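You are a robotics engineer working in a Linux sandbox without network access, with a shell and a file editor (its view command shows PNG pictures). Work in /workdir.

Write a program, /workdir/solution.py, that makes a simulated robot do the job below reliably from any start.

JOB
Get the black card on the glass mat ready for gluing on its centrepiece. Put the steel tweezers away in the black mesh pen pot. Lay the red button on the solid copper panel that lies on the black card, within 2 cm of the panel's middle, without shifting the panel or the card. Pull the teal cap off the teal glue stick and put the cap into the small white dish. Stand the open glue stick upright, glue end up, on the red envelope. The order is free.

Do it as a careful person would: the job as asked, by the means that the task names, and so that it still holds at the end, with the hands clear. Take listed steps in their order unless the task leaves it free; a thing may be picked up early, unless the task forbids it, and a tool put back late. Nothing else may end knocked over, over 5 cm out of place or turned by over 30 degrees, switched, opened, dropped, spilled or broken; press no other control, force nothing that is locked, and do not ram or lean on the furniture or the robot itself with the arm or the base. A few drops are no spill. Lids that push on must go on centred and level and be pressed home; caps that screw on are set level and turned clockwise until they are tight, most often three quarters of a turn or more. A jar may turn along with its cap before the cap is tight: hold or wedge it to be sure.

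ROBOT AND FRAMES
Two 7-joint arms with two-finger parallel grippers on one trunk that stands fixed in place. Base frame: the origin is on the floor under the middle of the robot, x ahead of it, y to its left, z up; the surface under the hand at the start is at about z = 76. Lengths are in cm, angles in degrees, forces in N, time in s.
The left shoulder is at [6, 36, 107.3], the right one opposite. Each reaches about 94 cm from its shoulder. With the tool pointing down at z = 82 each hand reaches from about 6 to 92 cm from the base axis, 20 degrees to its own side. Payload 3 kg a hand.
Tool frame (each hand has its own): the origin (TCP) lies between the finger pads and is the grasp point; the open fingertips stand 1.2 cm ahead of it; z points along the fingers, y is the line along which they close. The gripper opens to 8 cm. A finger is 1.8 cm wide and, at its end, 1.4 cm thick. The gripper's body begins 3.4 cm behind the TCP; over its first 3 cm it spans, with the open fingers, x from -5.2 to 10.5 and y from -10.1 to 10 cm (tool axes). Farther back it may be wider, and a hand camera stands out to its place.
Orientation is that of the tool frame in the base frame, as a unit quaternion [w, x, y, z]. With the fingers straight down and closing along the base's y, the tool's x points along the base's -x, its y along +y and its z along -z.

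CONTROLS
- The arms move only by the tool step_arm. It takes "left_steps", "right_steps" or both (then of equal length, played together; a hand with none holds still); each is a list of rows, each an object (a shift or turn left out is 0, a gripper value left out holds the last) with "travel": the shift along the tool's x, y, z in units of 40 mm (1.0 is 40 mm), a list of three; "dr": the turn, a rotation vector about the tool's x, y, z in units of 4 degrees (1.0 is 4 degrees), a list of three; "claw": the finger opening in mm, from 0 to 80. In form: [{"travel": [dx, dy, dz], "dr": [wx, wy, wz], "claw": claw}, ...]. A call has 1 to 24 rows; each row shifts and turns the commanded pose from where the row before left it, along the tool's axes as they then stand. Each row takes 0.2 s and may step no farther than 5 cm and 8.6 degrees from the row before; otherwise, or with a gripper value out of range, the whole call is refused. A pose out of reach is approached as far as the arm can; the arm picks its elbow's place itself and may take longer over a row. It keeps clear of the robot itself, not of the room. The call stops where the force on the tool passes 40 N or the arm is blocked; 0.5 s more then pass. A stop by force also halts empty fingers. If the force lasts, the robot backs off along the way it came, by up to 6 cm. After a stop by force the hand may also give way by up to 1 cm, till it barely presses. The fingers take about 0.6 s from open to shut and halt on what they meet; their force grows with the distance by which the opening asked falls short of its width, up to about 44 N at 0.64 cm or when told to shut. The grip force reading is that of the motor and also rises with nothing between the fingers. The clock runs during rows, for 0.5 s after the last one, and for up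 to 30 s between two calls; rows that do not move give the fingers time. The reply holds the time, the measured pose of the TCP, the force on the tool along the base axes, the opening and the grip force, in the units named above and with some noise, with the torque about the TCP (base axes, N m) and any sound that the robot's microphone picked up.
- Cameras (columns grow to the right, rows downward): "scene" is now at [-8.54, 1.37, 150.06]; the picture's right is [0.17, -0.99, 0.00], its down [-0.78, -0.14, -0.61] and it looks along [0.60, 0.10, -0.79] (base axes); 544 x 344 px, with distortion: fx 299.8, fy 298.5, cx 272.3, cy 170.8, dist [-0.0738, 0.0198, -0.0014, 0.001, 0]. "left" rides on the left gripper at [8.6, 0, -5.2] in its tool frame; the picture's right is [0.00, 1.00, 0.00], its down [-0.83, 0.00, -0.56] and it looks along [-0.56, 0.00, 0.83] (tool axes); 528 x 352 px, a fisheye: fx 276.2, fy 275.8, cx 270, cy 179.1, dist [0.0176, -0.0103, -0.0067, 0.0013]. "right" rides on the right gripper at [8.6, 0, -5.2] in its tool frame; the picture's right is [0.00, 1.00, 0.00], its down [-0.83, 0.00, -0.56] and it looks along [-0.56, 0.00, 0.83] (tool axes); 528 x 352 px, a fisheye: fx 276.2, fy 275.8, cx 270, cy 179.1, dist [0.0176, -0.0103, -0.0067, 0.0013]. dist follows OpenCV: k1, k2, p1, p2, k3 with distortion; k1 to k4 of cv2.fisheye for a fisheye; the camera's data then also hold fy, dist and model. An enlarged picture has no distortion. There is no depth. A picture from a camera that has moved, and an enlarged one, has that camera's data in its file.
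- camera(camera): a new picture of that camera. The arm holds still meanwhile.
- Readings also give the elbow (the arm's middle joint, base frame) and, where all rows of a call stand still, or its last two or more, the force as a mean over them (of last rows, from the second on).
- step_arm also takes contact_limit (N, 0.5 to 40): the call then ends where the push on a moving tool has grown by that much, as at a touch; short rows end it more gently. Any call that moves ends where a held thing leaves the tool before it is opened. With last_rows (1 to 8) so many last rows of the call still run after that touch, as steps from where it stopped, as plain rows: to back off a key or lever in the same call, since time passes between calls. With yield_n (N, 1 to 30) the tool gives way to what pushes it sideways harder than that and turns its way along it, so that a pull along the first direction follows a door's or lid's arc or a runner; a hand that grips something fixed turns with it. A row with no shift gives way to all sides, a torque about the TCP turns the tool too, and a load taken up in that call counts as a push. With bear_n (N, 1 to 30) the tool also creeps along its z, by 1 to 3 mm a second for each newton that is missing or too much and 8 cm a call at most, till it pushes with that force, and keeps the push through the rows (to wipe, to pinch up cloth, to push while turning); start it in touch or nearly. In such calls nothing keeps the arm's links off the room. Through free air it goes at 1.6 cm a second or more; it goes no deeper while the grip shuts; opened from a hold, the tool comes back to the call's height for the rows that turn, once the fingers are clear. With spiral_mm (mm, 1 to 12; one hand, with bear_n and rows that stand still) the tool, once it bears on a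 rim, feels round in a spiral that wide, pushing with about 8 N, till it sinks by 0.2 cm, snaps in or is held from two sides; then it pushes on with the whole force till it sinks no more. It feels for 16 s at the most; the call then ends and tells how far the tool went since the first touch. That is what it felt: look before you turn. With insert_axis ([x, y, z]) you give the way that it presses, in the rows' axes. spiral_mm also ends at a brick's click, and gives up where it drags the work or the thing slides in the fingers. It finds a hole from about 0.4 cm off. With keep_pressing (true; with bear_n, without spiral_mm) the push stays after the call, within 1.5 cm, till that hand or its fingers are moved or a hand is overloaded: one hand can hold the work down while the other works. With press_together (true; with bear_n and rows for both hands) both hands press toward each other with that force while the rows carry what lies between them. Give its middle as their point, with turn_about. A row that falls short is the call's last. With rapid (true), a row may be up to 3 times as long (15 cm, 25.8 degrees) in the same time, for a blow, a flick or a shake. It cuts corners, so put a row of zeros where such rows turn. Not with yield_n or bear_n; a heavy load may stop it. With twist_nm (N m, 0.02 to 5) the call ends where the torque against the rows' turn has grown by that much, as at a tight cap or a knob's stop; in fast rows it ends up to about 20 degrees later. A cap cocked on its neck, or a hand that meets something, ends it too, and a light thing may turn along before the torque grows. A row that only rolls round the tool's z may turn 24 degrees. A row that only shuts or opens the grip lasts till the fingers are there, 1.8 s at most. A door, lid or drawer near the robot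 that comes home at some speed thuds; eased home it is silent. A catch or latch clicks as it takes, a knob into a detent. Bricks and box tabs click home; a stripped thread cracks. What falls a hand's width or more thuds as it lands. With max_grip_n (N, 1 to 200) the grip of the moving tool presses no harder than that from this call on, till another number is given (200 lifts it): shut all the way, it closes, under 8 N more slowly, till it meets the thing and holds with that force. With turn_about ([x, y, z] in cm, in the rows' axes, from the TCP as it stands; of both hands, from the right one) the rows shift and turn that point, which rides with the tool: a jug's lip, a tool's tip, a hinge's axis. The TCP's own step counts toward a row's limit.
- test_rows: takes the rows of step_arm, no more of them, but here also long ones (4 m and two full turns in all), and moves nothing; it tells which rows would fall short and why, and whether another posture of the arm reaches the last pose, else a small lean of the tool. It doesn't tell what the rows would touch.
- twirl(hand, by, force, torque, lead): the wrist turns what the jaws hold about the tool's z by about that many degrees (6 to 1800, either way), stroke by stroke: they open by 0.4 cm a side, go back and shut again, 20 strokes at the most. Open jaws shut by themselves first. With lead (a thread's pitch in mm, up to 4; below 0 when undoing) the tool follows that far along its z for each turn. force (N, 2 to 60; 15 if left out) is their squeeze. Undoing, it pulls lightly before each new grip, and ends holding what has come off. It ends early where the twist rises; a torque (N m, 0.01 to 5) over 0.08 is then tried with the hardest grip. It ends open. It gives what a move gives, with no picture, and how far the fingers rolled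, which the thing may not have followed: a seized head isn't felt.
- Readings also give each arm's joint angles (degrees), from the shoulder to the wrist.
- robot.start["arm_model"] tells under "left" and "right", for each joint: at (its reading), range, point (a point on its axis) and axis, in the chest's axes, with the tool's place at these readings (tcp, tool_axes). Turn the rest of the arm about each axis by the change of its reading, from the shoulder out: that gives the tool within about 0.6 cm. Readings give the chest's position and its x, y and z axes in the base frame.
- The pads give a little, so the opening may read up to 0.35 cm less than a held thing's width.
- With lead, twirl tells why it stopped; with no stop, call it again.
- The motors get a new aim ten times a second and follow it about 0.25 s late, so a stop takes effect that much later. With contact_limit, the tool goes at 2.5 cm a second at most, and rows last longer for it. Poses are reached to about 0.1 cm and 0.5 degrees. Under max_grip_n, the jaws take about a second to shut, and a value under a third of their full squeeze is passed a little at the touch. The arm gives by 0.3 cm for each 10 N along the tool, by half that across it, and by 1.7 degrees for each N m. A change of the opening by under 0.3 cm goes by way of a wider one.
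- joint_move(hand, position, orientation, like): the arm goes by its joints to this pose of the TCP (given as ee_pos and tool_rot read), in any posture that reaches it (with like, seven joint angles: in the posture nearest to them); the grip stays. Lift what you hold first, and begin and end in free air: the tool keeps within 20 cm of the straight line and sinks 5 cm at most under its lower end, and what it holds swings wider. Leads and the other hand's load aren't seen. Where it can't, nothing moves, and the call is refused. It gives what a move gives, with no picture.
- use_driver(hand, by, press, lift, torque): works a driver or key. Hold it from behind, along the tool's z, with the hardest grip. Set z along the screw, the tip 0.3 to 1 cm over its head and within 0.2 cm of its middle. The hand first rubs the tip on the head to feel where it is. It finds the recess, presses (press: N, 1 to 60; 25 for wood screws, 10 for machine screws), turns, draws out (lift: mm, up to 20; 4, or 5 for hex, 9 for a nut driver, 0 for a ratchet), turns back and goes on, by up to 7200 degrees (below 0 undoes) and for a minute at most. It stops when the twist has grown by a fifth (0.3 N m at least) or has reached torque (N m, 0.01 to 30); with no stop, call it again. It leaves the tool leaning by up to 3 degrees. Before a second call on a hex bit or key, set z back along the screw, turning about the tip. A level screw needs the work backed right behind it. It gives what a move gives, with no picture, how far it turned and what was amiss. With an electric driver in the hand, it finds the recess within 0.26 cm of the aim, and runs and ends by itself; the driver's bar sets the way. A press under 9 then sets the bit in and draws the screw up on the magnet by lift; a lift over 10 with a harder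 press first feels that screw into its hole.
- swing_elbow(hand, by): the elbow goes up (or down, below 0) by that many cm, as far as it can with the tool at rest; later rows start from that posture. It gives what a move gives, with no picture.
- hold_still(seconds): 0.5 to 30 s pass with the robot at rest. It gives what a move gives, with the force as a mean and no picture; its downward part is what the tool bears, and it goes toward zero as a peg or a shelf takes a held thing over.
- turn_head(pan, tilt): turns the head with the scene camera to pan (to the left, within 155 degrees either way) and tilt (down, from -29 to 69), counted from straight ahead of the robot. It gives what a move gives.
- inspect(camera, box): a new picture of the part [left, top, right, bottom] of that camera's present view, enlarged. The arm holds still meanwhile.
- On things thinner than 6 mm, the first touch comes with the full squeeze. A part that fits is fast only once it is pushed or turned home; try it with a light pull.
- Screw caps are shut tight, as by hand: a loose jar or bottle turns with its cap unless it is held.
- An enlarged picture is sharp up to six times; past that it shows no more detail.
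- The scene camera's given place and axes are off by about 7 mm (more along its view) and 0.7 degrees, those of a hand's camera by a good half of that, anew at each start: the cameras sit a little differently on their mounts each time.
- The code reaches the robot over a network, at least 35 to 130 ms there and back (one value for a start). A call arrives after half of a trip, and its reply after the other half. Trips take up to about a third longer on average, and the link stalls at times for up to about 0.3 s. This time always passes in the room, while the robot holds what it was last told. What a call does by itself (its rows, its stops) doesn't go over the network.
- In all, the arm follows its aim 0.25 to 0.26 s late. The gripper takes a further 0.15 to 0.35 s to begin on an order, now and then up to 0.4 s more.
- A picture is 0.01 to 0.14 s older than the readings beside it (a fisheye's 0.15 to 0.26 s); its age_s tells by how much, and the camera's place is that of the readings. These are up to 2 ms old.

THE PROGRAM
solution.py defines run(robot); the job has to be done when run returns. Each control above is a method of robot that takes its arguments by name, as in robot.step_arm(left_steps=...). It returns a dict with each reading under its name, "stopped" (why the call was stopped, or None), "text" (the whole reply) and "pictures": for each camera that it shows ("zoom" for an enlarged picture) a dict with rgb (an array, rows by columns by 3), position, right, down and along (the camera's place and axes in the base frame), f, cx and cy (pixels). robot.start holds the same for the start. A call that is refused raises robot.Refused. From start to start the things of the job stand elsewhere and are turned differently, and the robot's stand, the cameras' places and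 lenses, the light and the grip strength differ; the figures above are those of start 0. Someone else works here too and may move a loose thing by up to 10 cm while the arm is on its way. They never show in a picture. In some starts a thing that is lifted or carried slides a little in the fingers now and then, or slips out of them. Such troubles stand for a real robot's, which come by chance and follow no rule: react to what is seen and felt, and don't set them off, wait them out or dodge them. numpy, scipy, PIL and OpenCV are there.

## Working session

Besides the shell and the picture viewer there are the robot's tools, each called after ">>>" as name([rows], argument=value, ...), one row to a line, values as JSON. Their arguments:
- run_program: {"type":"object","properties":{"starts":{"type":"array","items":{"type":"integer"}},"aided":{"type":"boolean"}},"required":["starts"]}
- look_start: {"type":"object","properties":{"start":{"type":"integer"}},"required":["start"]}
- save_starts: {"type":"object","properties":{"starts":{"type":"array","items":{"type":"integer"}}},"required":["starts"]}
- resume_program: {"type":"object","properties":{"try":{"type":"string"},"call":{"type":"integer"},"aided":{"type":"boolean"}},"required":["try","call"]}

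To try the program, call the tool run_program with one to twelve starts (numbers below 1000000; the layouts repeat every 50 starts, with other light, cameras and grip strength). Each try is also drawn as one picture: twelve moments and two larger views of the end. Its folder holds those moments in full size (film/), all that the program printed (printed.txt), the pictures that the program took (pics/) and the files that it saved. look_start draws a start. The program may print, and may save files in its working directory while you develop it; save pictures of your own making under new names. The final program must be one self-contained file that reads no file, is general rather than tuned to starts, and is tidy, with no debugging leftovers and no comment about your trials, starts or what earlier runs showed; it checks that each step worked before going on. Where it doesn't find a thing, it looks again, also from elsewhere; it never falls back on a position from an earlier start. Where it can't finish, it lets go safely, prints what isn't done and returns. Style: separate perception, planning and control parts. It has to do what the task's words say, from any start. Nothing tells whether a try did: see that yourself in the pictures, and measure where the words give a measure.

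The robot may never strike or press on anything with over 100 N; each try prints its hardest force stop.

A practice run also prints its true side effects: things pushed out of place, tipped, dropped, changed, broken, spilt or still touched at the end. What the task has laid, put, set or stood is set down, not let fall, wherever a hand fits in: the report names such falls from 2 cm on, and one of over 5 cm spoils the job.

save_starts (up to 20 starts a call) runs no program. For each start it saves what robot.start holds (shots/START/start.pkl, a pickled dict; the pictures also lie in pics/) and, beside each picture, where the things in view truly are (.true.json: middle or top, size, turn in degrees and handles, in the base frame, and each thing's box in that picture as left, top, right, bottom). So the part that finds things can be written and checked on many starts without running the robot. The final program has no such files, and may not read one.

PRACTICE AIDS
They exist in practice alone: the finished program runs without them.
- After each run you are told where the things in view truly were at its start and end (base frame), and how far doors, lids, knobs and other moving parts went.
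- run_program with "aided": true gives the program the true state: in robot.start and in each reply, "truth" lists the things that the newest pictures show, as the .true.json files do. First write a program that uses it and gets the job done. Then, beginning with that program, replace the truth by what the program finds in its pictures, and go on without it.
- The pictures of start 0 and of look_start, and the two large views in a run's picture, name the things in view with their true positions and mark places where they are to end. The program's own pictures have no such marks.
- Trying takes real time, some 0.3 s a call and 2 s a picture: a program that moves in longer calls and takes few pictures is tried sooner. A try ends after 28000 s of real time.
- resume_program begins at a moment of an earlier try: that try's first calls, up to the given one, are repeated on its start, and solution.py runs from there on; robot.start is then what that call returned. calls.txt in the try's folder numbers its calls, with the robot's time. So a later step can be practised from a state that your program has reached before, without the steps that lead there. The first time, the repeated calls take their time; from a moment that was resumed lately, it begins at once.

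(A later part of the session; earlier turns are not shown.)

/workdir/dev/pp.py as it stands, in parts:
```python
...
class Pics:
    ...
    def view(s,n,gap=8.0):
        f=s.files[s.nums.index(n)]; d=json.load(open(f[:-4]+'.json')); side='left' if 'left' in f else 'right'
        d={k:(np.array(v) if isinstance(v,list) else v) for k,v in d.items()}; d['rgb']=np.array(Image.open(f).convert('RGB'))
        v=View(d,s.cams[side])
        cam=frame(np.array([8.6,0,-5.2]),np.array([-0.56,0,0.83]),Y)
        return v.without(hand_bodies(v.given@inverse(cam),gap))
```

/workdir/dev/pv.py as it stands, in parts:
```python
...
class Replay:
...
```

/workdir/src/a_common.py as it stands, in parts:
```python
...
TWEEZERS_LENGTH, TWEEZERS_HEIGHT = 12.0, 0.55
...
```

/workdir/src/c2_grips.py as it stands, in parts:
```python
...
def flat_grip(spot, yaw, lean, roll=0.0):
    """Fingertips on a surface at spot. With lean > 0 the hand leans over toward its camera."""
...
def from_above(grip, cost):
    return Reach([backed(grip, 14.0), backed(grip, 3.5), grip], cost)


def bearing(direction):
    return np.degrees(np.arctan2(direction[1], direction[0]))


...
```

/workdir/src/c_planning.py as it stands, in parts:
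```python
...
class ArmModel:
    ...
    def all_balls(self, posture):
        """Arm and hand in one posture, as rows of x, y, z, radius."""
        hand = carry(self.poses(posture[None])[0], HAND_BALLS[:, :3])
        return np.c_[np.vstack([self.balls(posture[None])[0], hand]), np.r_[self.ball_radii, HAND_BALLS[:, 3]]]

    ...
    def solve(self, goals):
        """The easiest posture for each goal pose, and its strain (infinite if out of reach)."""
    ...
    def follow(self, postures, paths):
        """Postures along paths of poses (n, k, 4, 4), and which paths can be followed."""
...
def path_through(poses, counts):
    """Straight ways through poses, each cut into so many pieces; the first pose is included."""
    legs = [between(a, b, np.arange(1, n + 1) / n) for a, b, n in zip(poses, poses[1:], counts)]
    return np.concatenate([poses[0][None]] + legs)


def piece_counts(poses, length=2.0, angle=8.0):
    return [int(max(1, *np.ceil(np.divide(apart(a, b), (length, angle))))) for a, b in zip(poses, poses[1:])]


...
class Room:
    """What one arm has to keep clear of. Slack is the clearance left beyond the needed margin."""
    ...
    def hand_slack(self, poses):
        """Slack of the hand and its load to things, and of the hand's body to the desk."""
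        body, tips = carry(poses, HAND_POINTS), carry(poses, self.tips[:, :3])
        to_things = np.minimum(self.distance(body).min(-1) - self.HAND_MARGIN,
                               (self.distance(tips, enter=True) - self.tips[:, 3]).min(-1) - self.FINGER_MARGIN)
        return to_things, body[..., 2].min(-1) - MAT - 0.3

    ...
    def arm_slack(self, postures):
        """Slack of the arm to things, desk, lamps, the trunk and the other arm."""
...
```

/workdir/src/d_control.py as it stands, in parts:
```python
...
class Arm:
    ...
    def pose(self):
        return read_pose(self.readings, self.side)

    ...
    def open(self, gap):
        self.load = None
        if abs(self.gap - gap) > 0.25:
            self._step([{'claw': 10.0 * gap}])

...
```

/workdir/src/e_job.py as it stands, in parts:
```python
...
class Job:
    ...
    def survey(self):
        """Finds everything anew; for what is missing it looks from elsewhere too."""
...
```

```bash
cd /workdir && cp solution_final_1530.py solution.py; grep -E "steel|^5[0-9] |^4[7-9] |dark line" runs/072_start45/calls.log | cut -c1-260; cat dev/pv.py | head -60; cat dev/pp.py | head -40; cat src/c_planning.py
```

```text
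     locate steel 7.0 60 [ 91.48 -17.56  76.78] 0.57 / 0.60
     locate steel 7.0 60 [ 91.66 -17.29  76.78] 0.68 / 0.60
     locate dark line 7.0 30 None 0.00 / 0.66
47 t=106.1 step_arm work>pick>home_in>open right [72.03, -14.01, 97.0] gap 3.42 F [0.5, 0.4, 0.1] J [21, 32, -3, 89, 2, 60, 107]  
48 t=109.2 joint_move swing>travel><genexpr>>swing right [67.18, -20.64, 95.4] gap 3.42 F [-0.1, -0.7, 0.1] J [5, 18, 8, 116, 16, 37, 14]  
49 t=112.0 joint_move swing>travel><genexpr>>swing right [85.22, -25.41, 93.82] gap 3.42 F [0.2, -0.2, -0.4] J [-7, 45, 16, 81, 20, 35, -70]  
50 t=112.8 joint_move swing>travel><genexpr>>swing right [85.31, -25.46, 90.05] gap 3.42 F [-0.2, -0.8, 1.1] J [-6, 48, 14, 80, 23, 32, -72]  
51 t=112.8 camera home_in>look_again>close_look>take
     locate steel 7.0 60 [ 91.73 -17.08  76.78] 0.82 / 0.60
52 t=118.5 step_arm work>pick>home_in>creep right [88.77, -21.01, 81.0] gap 3.42 F [0.1, -0.1, 0.5] J [1, 67, 12, 60, 20, 32, -67]  
53 t=118.5 camera home_in>look_again>close_look>take
     locate steel 7.0 60 [ 91.63 -17.18  76.78] 0.82 / 0.60
54 t=121.0 step_arm _run_code>work>pick>creep right [89.84, -19.73, 78.91] gap 3.42 F [0.4, 0.4, 0.4] J [3, 74, 12, 50, 18, 34, -65]  
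55 t=123.2 step_arm work>pick>feel_down>creep right [89.92, -19.72, 78.22] gap 3.42 F [-0.1, 0.0, 0.4] J [3, 75, 12, 48, 18, 35, -65] stopped in row 8 (right hand): the force on the tool changed by as much as was asked; the commanded pose now lies on the row's
56 t=126.0 step_arm _run_code>work>pick>grip right [89.97, -19.75, 78.35] gap 0.01 F [-0.3, -0.2, 2.1] J [3, 75, 11, 49, 18, 35, -65]  
57 t=127.3 step_arm work>pick>back_off>open right [90.0, -19.74, 78.43] gap 3.39 F [-0.3, -1.3, 3.6] J [3, 75, 11, 48, 18, 35, -65]  
58 t=129.7 step_arm pick>back_off>retreat>move right [88.2, -21.72, 89.51] gap 3.4 F [0.6, -0.6, -0.6] J [-1, 56, 12, 68, 19, 35, -65]  
59 t=130.8 joint_move swing>travel><genexpr>>swing right [88.22, -21.76, 93.84] gap 3.4 F [0.0, 0.2, 0.7] J [-1, 52, 12, 68, 18, 38, -63]  
# offline harness for perception
import sys,glob,time,pickle,os
sys.path.insert(0,'/workdir/dev')
from shots import load; from montage import montage
for f in ['src/a_common.py']+sorted(glob.glob('/workdir/src/b*.py'))+['src/c_planning.py','src/c2_grips.py','src/d_control.py']:
    exec(compile(open(os.path.join('/workdir',f)).read(),f,'exec'),globals())
exec(open('/workdir/dev/truth_eyes.py').read().split('class Eyes')[0])
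time.sleep=lambda s:None
def runs(pat='0*'):
    return [os.path.basename(os.path.dirname(p)) for p in sorted(glob.glob(f'/workdir/runs/{pat}/shots.pkl')) if int(os.path.basename(os.path.dirname(p))[:3])>=9]
class StubArm:
    def __init__(s,side,d): s.side=side; s.model=ArmModel(d['arm_model'][side],np.array(d['shots'][0]['state']['chest position']))
    def at(s,sh):
        st=sh['state']; s.pose=read_pose(st,s.side); s.gap=st[s.side+'_finger_gap']; s.posture=np.array(st[s.side+'_joint angles'],float)
        l=sh['loads'].get(s.side); s.load=Thing(l[0],l[1].copy(),l[2]) if l else None
    def held(s): return replace(s.load,pose=s.pose@s.load.pose)
class Replay:
    def __init__(s,run,cache=True):
        s.run=run; s.d=load(run); s.shots=s.d['shots']; s.arms={k:StubArm(k,s.d) for k in ('left','right')}; s.eyes=Eyes(s,list(s.arms.values())); s.queue=[]
        s.first=[i for i,_ in itertools.takewhile(lambda p: p[1]['stack'][-3]=='survey',enumerate(s.shots))]
        s.last=[i for i,_ in itertools.takewhile(lambda p: p[1]['stack'][-3]=='survey',reversed(list(enumerate(s.shots))))][::-1]
        p=f'runs/{run}/cal.pkl'
        if cache and os.path.exists(p):
            c,s.eyes.mat=pickle.load(open(p,'rb'))
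            for k,(m,g) in c.items(): s.eyes.cameras[s.arms[k]].mount=m; s.eyes.cameras[s.arms[k]].gains=g
        else:
            s.eyes.calibrate([s.view(i) for i in s.first]); pickle.dump(({a.side:(c.mount,c.gains) for a,c in s.eyes.cameras.items()},s.eyes.mat),open(p,'wb'))
    def camera(s,camera): sh=s.queue.pop(0); assert sh['side']==camera; return sh
    def goto(s,*idx):
        s.queue=[s.shots[i] for i in idx]
        for a in s.arms.values(): a.at(s.queue[0])
        return s.arms[s.queue[0]['side']]
    def view(s,i): return s.eyes.take(s.goto(i))
    def truth(s,idx):
        T={}
        for i in idx: T.update(s.shots[i]['truth'])
        return T
def rgb8(v): return np.clip(v.rgb*(0.5+0.5*v.open[...,None]),0,255).astype(np.uint8)[...,::-1].copy()
def draw(im,v,shape,pose,col=(0,255,0)):
    for p in v.project(carry(pose,outline(shape,pose,v)[0])):
        if np.abs(p).max()<2000: cv2.circle(im,(int(p[0]*8),int(p[1]*8)),6,col,-1,cv2.LINE_AA,3)
    return im

LOG=[]; _loc=locate
def locate(views,shape,*a):
    r=_loc(views,shape,*a); LOG.append((shape,)+tuple(r)); return r
# offline harness on the pics/ folder of an unaided try
from pv import *
import json
from PIL import Image
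class Pics:
    def __init__(s,run):
        s.run=run; s.files=sorted(f for f in glob.glob(f'runs/{run}/pics/*.png') if 'scene' not in f and '/000_' not in f)
        s.cams={k:Camera() for k in ('left','right')}; s.eyes=Eyes(None,[]); s.eyes.cameras=s.cams
        s.nums=[int(os.path.basename(f)[:3]) for f in s.files]
        p=f'runs/{run}/cal.pkl'
        if os.path.exists(p):
            c,s.eyes.mat=pickle.load(open(p,'rb'))
            for k,(m,g) in c.items(): s.cams[k].mount=m; s.cams[k].gains=g
        else:
            s.eyes.calibrate([s.view(n) for n in s.nums[:7]]); pickle.dump(({k:(c.mount,c.gains) for k,c in s.cams.items()},s.eyes.mat),open(p,'wb'))
    def view(s,n,gap=8.0):
        f=s.files[s.nums.index(n)]; d=json.load(open(f[:-4]+'.json')); side='left' if 'left' in f else 'right'
        d={k:(np.array(v) if isinstance(v,list) else v) for k,v in d.items()}; d['rgb']=np.array(Image.open(f).convert('RGB'))
        v=View(d,s.cams[side])
        cam=frame(np.array([8.6,0,-5.2]),np.array([-0.56,0,0.83]),Y)
        return v.without(hand_bodies(v.given@inverse(cam),gap))
# ======================================================================================
# Planning
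# ======================================================================================

HAND_POINTS = np.vstack([box_points(low, high, 2.0) for low, high in HAND_BOXES])
HAND_BALLS = np.array([[0, y, -7.5, 4.2] for y in (-7.5, -3.7, 0, 3.7, 7.5)]
                      + [[0, 0, -1.5, 3.2], [9, 0, -6.8, 2.0], [-4, 0, -6.5, 2.6]])
HEADROOM, HEADROOM_FROM = 131.0, 52.0  # desk lamps hang over the far part of the desk
TRAVEL_HEIGHT = 99.0
OVER_ALL = DESK + PEN_LENGTH  # higher than anything that may have been moved into the way
POINTING_DOWN = frame((0, 0, 0), -Z, -X)


class ArmModel:
    """Kinematics and bulk of one arm. Postures come in stacks of shape (n, 7)."""

    EASY = np.array([15.0, 5.0, 10.0, 120.0, 0.0, 65.0, -45.0])
    STIFFNESS = np.array([0.5, 0.6, 1.0, 0.1, 0.25, 0.4, 0.08])
    LIMIT_MARGIN, LEAST_ELBOW_BEND = 5.0, 36.0

    def __init__(self, model, chest):
        self.zero = np.array(model['at'], float)
        limits = np.array(model['range'], float)
        self.low, self.high = limits[:, 0] + self.LIMIT_MARGIN, limits[:, 1] - self.LIMIT_MARGIN
        self.low[3] = self.LEAST_ELBOW_BEND
        self.points = np.array(model['point'], float) + chest
        self.axes = unit(model['axis'])
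        self.cross = np.array([np.cross(np.eye(3), axis) for axis in self.axes])
        tool_axes = np.array(model['tool_axes'], float)
        self.tool = frame(np.array(model['tcp']) + chest, tool_axes[2], tool_axes[0])
        self.shoulder = self.points[0]
        self.sign = np.sign(self.shoulder[1])
        self.ball_links, self.ball_points, self.ball_radii = self._bulk()
        self.parked = self.solve((shift((36, 54 * self.sign, TRAVEL_HEIGHT + 1)) @ POINTING_DOWN)[None])[0][0]

    def _bulk(self):
        """Balls that cover the arm from the upper arm to the wrist, and the link of each."""
        shoulder, elbow, wrist = self.points[1], self.points[3], self.points[5]
        forearm = self.axes[4] * np.sign(self.axes[4] @ (wrist - elbow))
        inward = self.axes[5] * -np.sign(self.axes[5][1]) * self.sign
        balls = [(2, shoulder + (elbow - shoulder) * share, 7.0) for share in (0.35, 0.65)]
        balls += [(3, elbow + self.axes[3] * offset, 7.0) for offset in (-5, 5)]
        balls += [(4, wrist - forearm * back, 6.3) for back in (34, 28, 22)]
        balls += [(4, wrist - forearm * back + inward * offset, 5.2)
                  for back, offset in ((18, 4.5), (12, 7), (6, 8), (0, 8), (0, 4))]
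        balls += [(5, wrist, 5.6)]
        balls += [(6, carry(self.tool, np.array([[0, 0, z]]))[0], 4.7) for z in (-14, -17.5, -21, -24.5)]
        return tuple(np.array(column) for column in zip(*balls))

    def links(self, postures):
        angles = np.radians(postures - self.zero)[..., None, None]
        rotations = np.eye(3) + np.sin(angles) * self.cross + (1 - np.cos(angles)) * (self.cross @ self.cross)
        links = np.zeros(postures.shape + (4, 4))
        links[..., :3, :3] = rotations
        links[..., :3, 3] = self.points - (rotations @ self.points[..., None])[..., 0]
        links[..., 3, 3] = 1
        for joint in range(1, 7):
            links[:, joint] = links[:, joint - 1] @ links[:, joint]
        return links

    def poses(self, postures):
        return self.links(postures)[:, 6] @ self.tool

    def balls(self, postures):
        links = self.links(postures)[:, self.ball_links]
        return (links[..., :3, :3] @ self.ball_points[..., None])[..., 0] + links[..., :3, 3]

    def all_balls(self, posture):
        """Arm and hand in one posture, as rows of x, y, z, radius."""
        hand = carry(self.poses(posture[None])[0], HAND_BALLS[:, :3])
        return np.c_[np.vstack([self.balls(posture[None])[0], hand]), np.r_[self.ball_radii, HAND_BALLS[:, 3]]]

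    def strain(self, postures):
        """How awkward postures are: far from the easy one, or near a joint's limit."""
        room = np.minimum(postures - self.low, self.high - postures)
        return (self.STIFFNESS * ((postures - self.EASY) / 90) ** 2 + np.maximum(0, 1 - room / 15) ** 2).sum(-1)

    def converge(self, postures, goals, rounds, relax=0.0):
        """Least joint motion toward the goal poses, as the arm's own control does it.

        With relax, the spare freedom is used to ease the posture. Returns the postures and
        which of them reach their goal.
        """
        for step in range(rounds + 1):
            links = self.links(postures)
            tools = links[:, 6] @ self.tool
            swing = Rotation.from_matrix(goals[:, :3, :3] @ np.swapaxes(tools[:, :3, :3], 1, 2)).as_rotvec()
            error = np.c_[(goals[:, :3, 3] - tools[:, :3, 3]) / 100, swing]
            if step == rounds:
                return postures, np.abs(error * [4, 4, 4, 1, 1, 1]).max(1) < 0.004
            axes = (links[..., :3, :3] @ self.axes[..., None])[..., 0]
            points = (links[..., :3, :3] @ self.points[..., None])[..., 0] + links[..., :3, 3]
            jacobian_t = np.concatenate([np.cross(axes, tools[:, None, :3, 3] - points) / 100, axes], 2)
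            jacobian = np.swapaxes(jacobian_t, 1, 2)
            ease = np.zeros_like(postures)
            if relax and step < rounds - 4:
                pushed = np.maximum(0, self.low + 15 - postures) - np.maximum(0, postures - self.high + 15)
                ease = np.radians(relax * (self.STIFFNESS * (self.EASY - postures) + 3 * pushed))
            wanted = error[..., None] - jacobian @ ease[..., None]
            least = jacobian_t @ np.linalg.solve(jacobian @ jacobian_t + 1e-4 * np.eye(6), wanted)
            change = np.degrees(ease + least[..., 0])
            change *= np.minimum(1, 25 / np.maximum(np.abs(change).max(1, keepdims=True), 1e-9))
            postures = np.clip(postures + change, self.low, self.high)

    def solve(self, goals):
        """The easiest posture for each goal pose, and its strain (infinite if out of reach)."""
        seeds = [[20.0, 15, 10, 115, roll, 60, twist] for roll in (-90, 0, 90) for twist in (-150, -45, 60)]
        starts, targets = np.tile(seeds, (len(goals), 1)), np.repeat(goals, len(seeds), 0)
        postures, reached = self.converge(starts, targets, 32, relax=0.3)
        strain = np.where(reached, self.strain(postures), np.inf).reshape(len(goals), -1)
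        best = strain.argmin(1)
        rows = np.arange(len(goals))
        return postures.reshape(len(goals), -1, 7)[rows, best], strain[rows, best]

    def follow(self, postures, paths):
        """Postures along paths of poses (n, k, 4, 4), and which paths can be followed."""
        steps, followed = [], np.ones(len(postures), bool)
        for k in range(paths.shape[1]):
            postures, reached = self.converge(postures, paths[:, k], 3)
            followed &= reached
            steps.append(postures)
        return np.stack(steps, 1), followed


def path_through(poses, counts):
    """Straight ways through poses, each cut into so many pieces; the first pose is included."""
    legs = [between(a, b, np.arange(1, n + 1) / n) for a, b, n in zip(poses, poses[1:], counts)]
    return np.concatenate([poses[0][None]] + legs)


def piece_counts(poses, length=2.0, angle=8.0):
    return [int(max(1, *np.ceil(np.divide(apart(a, b), (length, angle))))) for a, b in zip(poses, poses[1:])]


def distance_to_vessel(points, vessel, hollow):
    """Distance from points to the pot or the dish as a solid, or to its wall alone; below 0 within."""
    radius, height = (POT_RADIUS, POT_HEIGHT) if vessel.name == 'pot' else (DISH_RADIUS, DISH_HEIGHT)
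    radii, heights = level_distance(points, vessel.at), points[..., 2] - vessel.at[2]
    taper = (POT_RADIUS - POT_FOOT_RADIUS) * ramp(heights, height - 2.0, 0.0) if vessel.name == 'pot' else 0.0
    out, above = radii - radius + taper, heights - height
    solid = np.hypot(np.maximum(out, 0), np.maximum(above, 0)) + np.minimum(np.maximum(out, above), 0)
    if not hollow:
        return solid
    if vessel.name == 'pot':
        return np.maximum(solid, radius - radii - 0.5)
    return np.maximum(solid, 0.8 * (heights - DISH_FLOOR) - 0.6 * (radii - DISH_FLOOR_RADIUS))


class Room:
    """What one arm has to keep clear of. Slack is the clearance left beyond the needed margin."""

    HAND_MARGIN, FINGER_MARGIN, ARM_MARGIN = 0.7, 0.3, 2.0

    def __init__(self, things, model, gap, load=None, other=None, other_hand=True, into=None):
        """load: the held thing in the tool frame; other: the other arm's balls; into: a vessel to be entered."""
        self.model, self.things, self.other, self.into = model, things, other, into
        self.other_hand = other_hand
        fingers = np.vstack([box_points(low, high, 1.5) for low, high in finger_boxes(gap)])
        self.tips = np.c_[fingers, np.zeros(len(fingers))]
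        if load is not None:
            balls = load.balls()
            radii = balls[:, 3] * (0.3 if into == 'pot' else 1.0)  # in the pot, the tweezers may brush pens and wall
            self.tips = np.vstack([self.tips, np.c_[carry(load.pose, balls[:, :3]), radii]])

    def distance(self, points, enter=False):
        """Distance from points to the nearest standing thing."""
        nearest = np.full(points.shape[:-1], 50.0)
        for thing in self.things:
            if thing.name in ('pot', 'dish'):
                nearest = np.minimum(nearest, distance_to_vessel(points, thing, enter and thing.name == self.into))
                for foot, top in thing.pens:
                    nearest = np.minimum(nearest, distance_to_rod(points, foot, top) - PEN_RADIUS - 0.15)
            elif thing.name in ('stick', 'cap', 'tweezers', 'button'):
                balls = thing.balls()
                ends = carry(thing.pose, balls[[0, len(balls) // 2 if thing.name == 'button' else -1], :3])
                nearest = np.minimum(nearest, distance_to_rod(points, *ends) - balls[:, 3].max() - 0.2)
        return nearest

    def hand_slack(self, poses):
        """Slack of the hand and its load to things, and of the hand's body to the desk."""
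        body, tips = carry(poses, HAND_POINTS), carry(poses, self.tips[:, :3])
        to_things = np.minimum(self.distance(body).min(-1) - self.HAND_MARGIN,
                               (self.distance(tips, enter=True) - self.tips[:, 3]).min(-1) - self.FINGER_MARGIN)
        return to_things, body[..., 2].min(-1) - MAT - 0.3

    def lowest(self, poses):
        tips = (carry(poses, self.tips[:, :3])[..., 2] - self.tips[:, 3]).min(-1)
        return np.minimum(tips, carry(poses, HAND_POINTS)[..., 2].min(-1))

    def arm_slack(self, postures):
        """Slack of the arm to things, desk, lamps, the trunk and the other arm."""
        model = self.model
        arm, radii = model.balls(postures), model.ball_radii
        hand = carry(model.poses(postures), HAND_BALLS[:, :3])
        slack = np.minimum(self.distance(arm), arm[..., 2] - MAT) - radii - self.ARM_MARGIN
        to_lamps = np.hypot(np.maximum(0, HEADROOM - arm[..., 2]), np.maximum(0, HEADROOM_FROM - arm[..., 0]))
        slack = np.minimum(slack, to_lamps - radii).min(1)
        outer = model.ball_links >= 5
        far, far_radii = np.concatenate([arm[:, outer], hand], 1), np.r_[radii[outer], HAND_BALLS[:, 3]]
        slack = np.minimum(slack, (far[..., 0] - far_radii).min(1) - model.shoulder[0])
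        for base in (model.shoulder, model.shoulder * [1, -1, 1]):
            slack = np.minimum(slack, (distance_to_rod(far, base - 35 * Z, base + 4 * Z) - far_radii).min(1) - 11.0)
        if self.other is not None:
            mine, mine_radii = np.concatenate([arm, hand], 1), np.r_[radii, HAND_BALLS[:, 3]]
            distances = np.linalg.norm(mine[:, :, None] - self.other[:, :3], axis=-1)
            gaps = distances - mine_radii[:, None] - self.other[:, 3]
            if not self.other_hand:
                gaps[:, len(radii):, len(radii):] = 50.0
            slack = np.minimum(slack, gaps.min((1, 2)) - (2.5 if self.other_hand else 1.0))
        return slack

    def slack(self, postures):
        return np.minimum(np.minimum(*self.hand_slack(self.model.poses(postures))), self.arm_slack(postures))


@dataclass
class Reach:
    """Straight ways through tool poses; the last pose is where the work is done."""
    poses: list
    cost: float = 0.0
    tag: object = None
    postures: np.ndarray = None  # along the ways, once rated


def rate(reaches, room):
    """Those reaches that the arm can do clear of everything, cheapest first."""
    if not reaches:
        return []
    model = room.model
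    counts = piece_counts(reaches[0].poses, 2.5)
    paths = np.array([path_through(reach.poses, counts) for reach in reaches])
    to_things, to_desk = (np.array(part) for part in zip(*(np.min(room.hand_slack(path), 1) for path in paths)))
    costs = np.array([reach.cost for reach in reaches]) + 0.5 * np.maximum(0, 2.5 - to_things) ** 2
    index = np.flatnonzero((to_things >= 0) & (to_desk >= 0))
    index = index[np.argsort(costs[index], kind='stable')][:240]
    if not len(index):
        return []
    ends, strain = model.solve(paths[index, -1])
    postures, followed = model.follow(ends, paths[index, ::-1])
    postures = postures[:, ::-1]
    slack = room.arm_slack(postures.reshape(-1, 7)).reshape(len(index), -1).min(1)
    costs = costs[index] + np.maximum(strain, model.strain(postures[:, 0])) + 0.1 * np.maximum(0, 3 - slack) ** 2
    good = np.flatnonzero(followed & (slack >= 0) & np.isfinite(costs))
    return [replace(reaches[index[i]], cost=costs[i], postures=postures[i]) for i in good[np.argsort(costs[good])]]


def way_is_clear(room, postures, spare, floor):
    """Whether a way keeps its distance; near its ends, as much as they have is enough."""
    poses = room.model.poses(postures)
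    to_things, to_desk = room.hand_slack(poses)
    travelled = np.r_[0, np.cumsum(np.linalg.norm(np.diff(poses[:, :3, 3], axis=0), axis=1))]
    for slack, wanted, slope in ((to_things, spare, 0.05 * spare), (to_desk, 0.0, 0.1),
                                 (room.arm_slack(postures), 0.0, 0.1), (room.lowest(poses), floor, 0.3)):
        near_start = slack[0] - 0.25 + slope * travelled
        near_end = slack[-1] - 0.25 + slope * (travelled[-1] - travelled)
        if (slack < np.minimum(wanted, np.minimum(near_start, near_end))).any():
            return False
    return True


def plan_descent(start):
    """Poses to go through from high up to the travel height: back from between the lamps first, then down."""
    clear = shift(min(0.0, HEADROOM_FROM - 8.0 - start[0, 3]) * X) @ start
    return clear, lifted(clear, TRAVEL_HEIGHT - clear[2, 3])


def plan_retreat(room, posture, start, length):
    """The pose to go to from start to get about so far away from the desk: up, back along the fingers, or both."""
    ways = length * np.array([(0, 1), (0.57, 0.57), (1.3, 0.15), (0, 0.43), (0.57, 0.07)])
    goals = [lifted(backed(start, back), rise) for back, rise in ways]
    paths = np.array([path_through([start, goal], [6]) for goal in goals])
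    postures, followed = room.model.follow(np.tile(posture, (len(goals), 1)), paths)
    slack = np.array([room.slack(way[1:]).min() for way in postures])
    return goals[np.argmax(np.where(followed, np.minimum(slack, 1.5), -50) - 0.05 * np.arange(len(goals)))]


def plan_glide(room, posture, goal):
    """Poses to go straight through to a goal, as low as the things on the desk allow, or None."""
    start = room.model.poses(posture[None])[0]
    for rise in (0, 3, 6, 9, 13):
        level = max(start[2, 3], goal[2, 3]) + rise
        vias = [shift(Z * (level - pose[2, 3])) @ pose for pose in (start, goal)]
        for poses in ([start, goal],) * (rise == 0) + ([start] + vias + [goal],):
            postures, followed = room.model.follow(posture[None], path_through(poses, piece_counts(poses))[None])
            if followed[0] and way_is_clear(room, postures[0], 1.5, MAT + 1.5):
                vias = path_through(poses, piece_counts(poses, np.inf, 120.0))  # a half turn could go either way
                return vias[1:], postures[0, -1]
    return None


def plan_swing(room, start, goal):
    """Postures to go through by the joints from one posture to another, or None."""
    model = room.model

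    def height(posture):
        return model.poses(posture[None])[0, 2, 3]

    def adjusted(posture, floor, level=None, pull=0.0):
        """With the hand at that level, but over the floor, and pulled in toward the shoulder."""
        pose = model.poses(posture[None])[0]
        rise = max(floor - room.lowest(pose), 0.0 if level is None else level - pose[2, 3])
        rise = min(rise, max(0.0 if level is None else -99.0, TRAVEL_HEIGHT + 3 - pose[2, 3]))
        inward = unit((model.shoulder - pose[:3, 3]) * [1, 1, 0])
        for extra in (0, 4, 8):
            moved, reached = model.converge(posture[None], (shift(Z * rise + inward * (pull + extra)) @ pose)[None], 8)
            if reached[0]:
                return moved[0]
        return posture

    def routes(least):
        yield [start, goal]
        for pull, floor, count in itertools.product((0, 12, -10), (least + 2, DESK + 22), (1, 3)):
            up, over = adjusted(start, floor), adjusted(goal, floor)
            vias = [adjusted(up + (over - up) * share, floor, height(up) + (height(over) - height(up)) * share, pull)
                    for share in np.arange(1, count + 1) / (count + 1)]
            yield [start, up] + vias + [over, goal]

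    for spare, floor in ((2.0, OVER_ALL), (2.0, DESK + 7), (0.7, DESK + 4)):
        for route in routes(floor):
            legs = [np.linspace(a, b, int(np.abs(b - a).max() / 3) + 2) for a, b in zip(route, route[1:])]
            if way_is_clear(room, np.concatenate(legs), spare, floor):
                return [b for a, b in zip(route, route[1:]) if np.abs(b - a).max() > 0.5]
    return None
```

```bash
cd /workdir && cat src/b1_views.py; ls shots | tr '\n' ' '; ls dev
```

```text
# ======================================================================================
# Perception
# ======================================================================================

# ---- Pictures -------------------------------------------------------------------------

WOOD = np.array([0.42, 0.345, 0.235])   # the desk's colour, to which every picture is balanced
MOSTLY_WOOD = (32.0, 46.0, -40.0, 50.0)  # the strip between the desk's edge and the mat


@dataclass(eq=False)
class Camera:
    """What has been learnt about a hand's camera."""
    mount: np.ndarray = field(default_factory=lambda: np.eye(4))  # its true pose in the frame of the given one
    gains: np.ndarray = field(default_factory=lambda: np.ones(3))  # that take its colour cast out


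def ramp(values, zero, one):
    return np.clip((values - zero) / (one - zero), 0, 1)


def hue_and_saturation(rgb):
    red, green, blue = np.moveaxis(rgb, -1, 0)
    top = np.maximum(red, np.maximum(green, blue))
    hue = np.degrees(np.arctan2(3 ** 0.5 * (green - blue), 2 * red - green - blue))
    return hue, (top - np.minimum(red, np.minimum(green, blue))) / (top + 0.02)


def local_median(rgb, width):
    return cv2.medianBlur(np.clip(rgb * 160, 1, 255).astype(np.uint8), int(width) | 1) / np.float32(160)


def steel_map(smooth, around):
    """Dull grey that is darker and more purple than the mat around it, or that crosses something coloured."""
    red, green, blue = np.moveaxis(np.log(smooth / around), -1, 0)
    on_mat = ramp(green, 0.0, -0.18) * (0.2 + 0.8 * ramp(np.minimum(red, blue) - green, 0.0, 0.04))
    saturation, light = hue_and_saturation(smooth)[1], smooth.mean(2)
    tint = np.log(smooth[..., 0] * smooth[..., 2] / smooth[..., 1] ** 2)
    anywhere = ramp(tint, -0.06, -0.01) * ramp(light, 1.05, 0.85)
    steel = np.maximum(on_mat, anywhere) * ramp(saturation, 0.3, 0.2) * ramp(light, 0.33, 0.45)
    return cv2.morphologyEx(steel, cv2.MORPH_OPEN, np.ones((3, 3)))


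def colour_maps(rgb, scale):
    """How much each pixel is of each colour, from 0 to 1.

    The desk has a brightness of about 1 in the picture, and about scale pixels to a cm.
    """
    hue, saturation = hue_and_saturation(rgb)
    light, around = rgb.mean(2), local_median(rgb, 8.0 * scale)

    def tinted(middle, spread, weak, strong):
        return ramp(np.abs((hue - middle + 180) % 360 - 180), spread + 3, spread - 3) * ramp(saturation, weak, strong)

    grey = ramp(saturation, 0.36, 0.24)
    maps = {'red': tinted(-4, 14, 0.24, 0.38),
            'copper': tinted(19, 10, 0.50, 0.66),
            'yellow': tinted(40, 12, 0.56, 0.68),
            'teal': tinted(175, 28, 0.18, 0.34),
            'grey': grey * ramp(light, 0.25, 0.45),
            'white': grey * ramp(light, 0.75, 1.15),
            'black': ramp(light, 0.62, 0.3) * ramp(saturation * light, 0.2, 0.12),
            'steel': steel_map(cv2.blur(local_median(rgb, 0.4 * scale), (3, 3)), around)}
    dimmer = ramp(rgb[..., 0] / around[..., 0], 0.88, 0.72) * ramp(saturation * light, 0.36, 0.26)
    maps['dark line'] = cv2.dilate(dimmer, np.ones((3, 3)))
    bluish = cv2.blur((rgb[..., 2] - rgb[..., 1]) / (rgb[..., 0] + 0.02), (3, 3))
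    maps['scarlet'] = maps['red'] * ramp(bluish, 0.008, -0.012)  # the button's red, but not the envelope's
    pink = tinted(6, 12, 0.1, 0.18) * ramp(saturation, 0.5, 0.4) * ramp(light, 0.9, 1.05)
    maps['scarlet or glare'] = np.maximum(np.maximum(maps['scarlet'], pink), 0.6 * ramp(light, 1.3, 1.5))
    maps['teal or label'] = np.maximum(maps['teal'], 0.7 * maps['grey'])
    return {name: values.astype(np.float32) for name, values in maps.items()}


class View:
    """One picture of a hand's fisheye camera."""

    IMAGE_CIRCLE = 1.03  # in focal lengths

    def __init__(self, picture, camera):
        self.camera = camera
        self.rgb = cv2.GaussianBlur(picture['rgb'].astype(np.float32), (0, 0), 0.6)
        self.given = frame(picture['position'], picture['along'], np.asarray(picture['right']))
        self.focal = np.array([picture['f'], picture['fy']])
        self.centre = np.array([picture['cx'], picture['cy']])
        self.dist = np.asarray(picture['dist'])
        rows, columns = np.indices(self.rgb.shape[:2])
        radii = np.hypot(columns - self.centre[0], rows - self.centre[1])
        self.open = (radii < self.IMAGE_CIRCLE * self.focal[0]).astype(np.float32)  # 1 where nothing is in the way

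    @property
    def pose(self):
        return self.given @ self.camera.mount

    @property
    def eye(self):
        return self.pose[:3, 3]

    @cached_property
    def balanced(self):
        rgb = self.rgb * self.camera.gains.astype(np.float32)
        return rgb / np.float32(np.percentile(rgb[self.open > 0].mean(1), 70))

    @cached_property
    def colours(self):
        return colour_maps(self.balanced, self.focal[0] / np.clip(self.eye[2] - DESK, 11, 30))

    def _bend(self, angles):
        return angles * np.polyval(np.r_[self.dist[::-1], 1], angles ** 2)

    def project(self, points):
        pose = self.pose
        local = (points - pose[:3, 3]) @ pose[:3, :3]
        off_axis = np.sqrt(local[..., 0] ** 2 + local[..., 1] ** 2) + 1e-9
        angles = np.minimum(np.arctan2(off_axis, local[..., 2]), 1.35)
        return self.centre + self.focal * local[..., :2] * (self._bend(angles) / off_axis)[..., None]

    def bearings(self, pixels):
        """Directions of pixels in the camera's own frame."""
        flat = (pixels - self.centre) / self.focal
        bent = np.linalg.norm(flat, axis=-1, keepdims=True) + 1e-9
        table = np.linspace(0, 1.35, 400)
        angles = np.interp(bent, self._bend(table), table)
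        return np.concatenate([flat / bent * np.sin(angles), np.cos(angles)], -1)

    def distance(self, points):
        return np.linalg.norm(points - self.eye, axis=-1)

    def trust(self, points):
        """The weight of this view for things at these points: the nearer, the more it shows."""
        return np.minimum(1.0, 32.0 / self.distance(points)) ** 4

    @staticmethod
    def sample(image, pixels):
        grid = pixels.reshape(-1, pixels.shape[-2], 2).astype(np.float32)
        values = cv2.remap(image, grid, None, cv2.INTER_LINEAR, borderMode=cv2.BORDER_CONSTANT)
        return values.reshape(pixels.shape[:-1] + image.shape[2:])

    def sighting(self, colour, places):
        """For groups of points (n, k, 3): how much each has the colour, whether it is seen, and each group's trust."""
        pixels = self.project(places)
        return self.sample(self.colours[colour], pixels), self.sample(self.open, pixels), self.trust(places[:, 0])

    def without(self, bodies):
        """This view with what lies behind some convex bodies left out; each is given by points on it."""
        mask = np.zeros(self.open.shape, np.uint8)
        for points in bodies:
            ahead = points[unit(points - self.eye) @ self.pose[:3, 2] > 0.25]
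            if len(ahead) > 2:
                cv2.fillConvexPoly(mask, cv2.convexHull(self.project(ahead).round().astype(np.int32)), 1)
        view = copy.copy(self)
        view.open = self.open * (cv2.dilate(mask, np.ones((7, 7))) == 0)
        return view
0 1 10 11 12 13 14 15 16 17 18 19 2 20 200 201 202 203 204 205 206 207 208 209 21 210 211 212 213 214 215 216 217 218 219 22 220 221 222 223 224 225 226 227 228 229 23 24 25 250 251 252 253 254 255 256 257 258 259 26 260 261 262 263 264 265 266 267 268 269 27 270 271 272 273 274 275 276 277 278 279 28 29 3 300 301 302 303 304 305 306 307 308 309 310 311 312 313 314 315 316 317 318 319 320 321 322 323 324 325 326 327 328 329 350 351 352 353 354 355 356 357 358 359 360 361 362 363 364 365 366 367 368 369 370 371 372 373 374 375 376 377 378 379 4 5 6 7 8 9 b1_old.py
base.py
cache.py
cap786.py
collect.py
drops.py
drops2.py
drops3.py
drops4.py
e1.py
e2.py
e3.py
e4.py
ed.py
edge.py
edge2.py
ends.py
fake.py
fk.sh
grid.py
kin0.py
kin0b.py
lint.py
lying.pkl
mk2.py
mk3.py
mk_replay.py
montage.py
only_tw.py
only_tw2.py
pp.py
pv.py
py
shots.py
spy.py
t1.py
t10.py
t11.py
t12.py
t13.py
t14.py
t15.py
t16.py
t17.py
t18.py
t19.py
t2.py
t20.py
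t21.py
t22.py
t23.py
t24.py
t25.py
t26.py
t27.py
t28.py
t3.py
t30.py
t31.py
t32.py
t33.py
t34.py
t35.py
t36.py
t37.py
t38.py
t39.py
t4.py
t40.py
t41.py
t42.py
t43.py
t44.py
t45.py
t46.py
t47.py
t48.py
t49.py
t5.py
t50.py
t51.py
t52.py
t53.py
t54.py
t55.py
t56.py
t57.py
t58.py
t59.py
t6.py
t60.py
t61.py
t62.py
t63.py
t64.py
t65.py
t7.py
t70.py
t71.py
t72.py
t73.py
t74.py
t8.py
t9.py
t_plan.py
truth_eyes.py
tw_slip.py
x_short.py
```

```bash
cd /workdir && cat > dev/t80.py <<'E'
from pp import *
np.set_printoptions(precision=2,suppress=True,linewidth=200)
R=Replay('072_start45')
views=[R.view(i) for i in R.first]
things=R.eyes.survey(views,{}, {}, set(), False)
pickle.dump({k:(t.name,t.pose,t.capped,t.on_edge,t.pens) for k,t in things.items()},open('/tmp/things45.pkl','wb'))
tw=things['tweezers']; print(tw.pose, things['mat'].at)
for side in ('right','left'):
  m=R.arms[side].model; o=R.arms['left' if side=='right' else 'right'].model
  print(side, m.low, m.high, R.d['arm_model'][side]['range'])
  room=Room([t for n,t in things.items() if n!='tweezers'],m,3.4,None,o.all_balls(o.parked),True,'dish')
  along, under = tw.pose[:3, 0], tw.at - Z * TWEEZERS_HEIGHT / 2
  for about,lean,offset,roll in itertools.product((0,180),(14,20,26,31,36,-20,-30,-40),(0,-1.2,-3),(0,-5,5)):
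    r=from_above(flat_grip(under + along * offset, bearing(along) + about, lean, roll),0)
    path=path_through(r.poses,piece_counts(r.poses,2.5))
    a,b=np.min(room.hand_slack(path),1)
    ends,strain=m.solve(path[-1:]); ps,fol=m.follow(ends,path[None,::-1])
    if np.isfinite(strain[0]): print(side,about,lean,offset,roll,'things %.1f desk %.1f'%(a,b),'strain',strain,fol,'arm %.1f'%room.arm_slack(ps[0]).min(),ends[0].round())
E
dev/py dev/t80.py
```

```text
[[  0.52  -0.85   0.    91.61]
 [  0.85   0.52   0.   -17.33]
 [  0.     0.     1.    76.78]
 [  0.     0.     0.     1.  ]] [84.12  4.75 76.5 ]
right [-159.  -94. -159.   36. -159.  -28. -204.] [159.  94. 159. 169. 159. 174. 114.] [[-164.0, 164.0], [-99.0, 99.0], [-164.0, 164.0], [6.0, 174.0], [-164.0, 164.0], [-33.0, 179.0], [-209.0, 119.0]]
right 0 26 -3 5 things 2.0 desk 1.2 strain [0.92] [ True] arm 2.9 [  4.  78.  10.  41.  11.  41. -60.]
right 0 31 -3 5 things 1.7 desk 0.2 strain [0.55] [ True] arm 3.0 [  3.  76.  11.  48.  19.  35. -67.]
right 0 36 -1.2 5 things 1.9 desk -0.8 strain [0.89] [ True] arm 3.6 [  3.  80.  14.  42.  22.  35. -70.]
right 0 36 -3 0 things 1.7 desk -0.7 strain [0.83] [ True] arm 3.8 [  1.  79.  14.  43.  25.  41. -73.]
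right 0 36 -3 5 things 1.4 desk -0.8 strain [0.51] [ True] arm 3.2 [  2.  74.  12.  52.  28.  32. -75.]
right 180 -30 -3 -5 things 1.8 desk 2.4 strain [1.43] [ True] arm 2.7 [  8.  76.   1.  46.  30.  38. 110.]
right 180 -40 0 -5 things 2.1 desk 1.2 strain [1.99] [ True] arm 3.7 [  6.  83.  10.  37.  32.  35. 106.]
right 180 -40 -1.2 -5 things 1.5 desk 1.2 strain [0.95] [ True] arm 3.6 [  5.  78.  10.  45.  36.  33. 101.]
right 180 -40 -3 0 things 1.6 desk 1.4 strain [0.85] [ True] arm 3.7 [ 2. 77. 11. 46. 36. 39. 99.]
right 180 -40 -3 -5 things 1.0 desk 1.2 strain [0.72] [ True] arm 3.2 [ 4. 73.  9. 53. 40. 31. 96.]
left [-159.  -94. -159.   36. -159.  -28. -204.] [159.  94. 159. 169. 159. 174. 114.] [[-164.0, 164.0], [-99.0, 99.0], [-164.0, 164.0], [6.0, 174.0], [-164.0, 164.0], [-33.0, 179.0], [-209.0, 119.0]]
```

```bash
cd /workdir && python3 - <<'E'
import cv2, numpy as np
n=['128_right','159_right','161_right','171_right','188_right','217_right','223_right','282_right','311_right']
im=[]
for k in n[:9]:
    a=cv2.imread(f'runs/071_start45/pics/{k}.png'); cv2.putText(a,k,(5,20),0,0.7,(0,255,255),2); im.append(a)
cv2.imwrite('/tmp/m.png',np.vstack([np.hstack(im[i:i+3]) for i in (0,3,6)]))
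E
```

```text
(no output)
```

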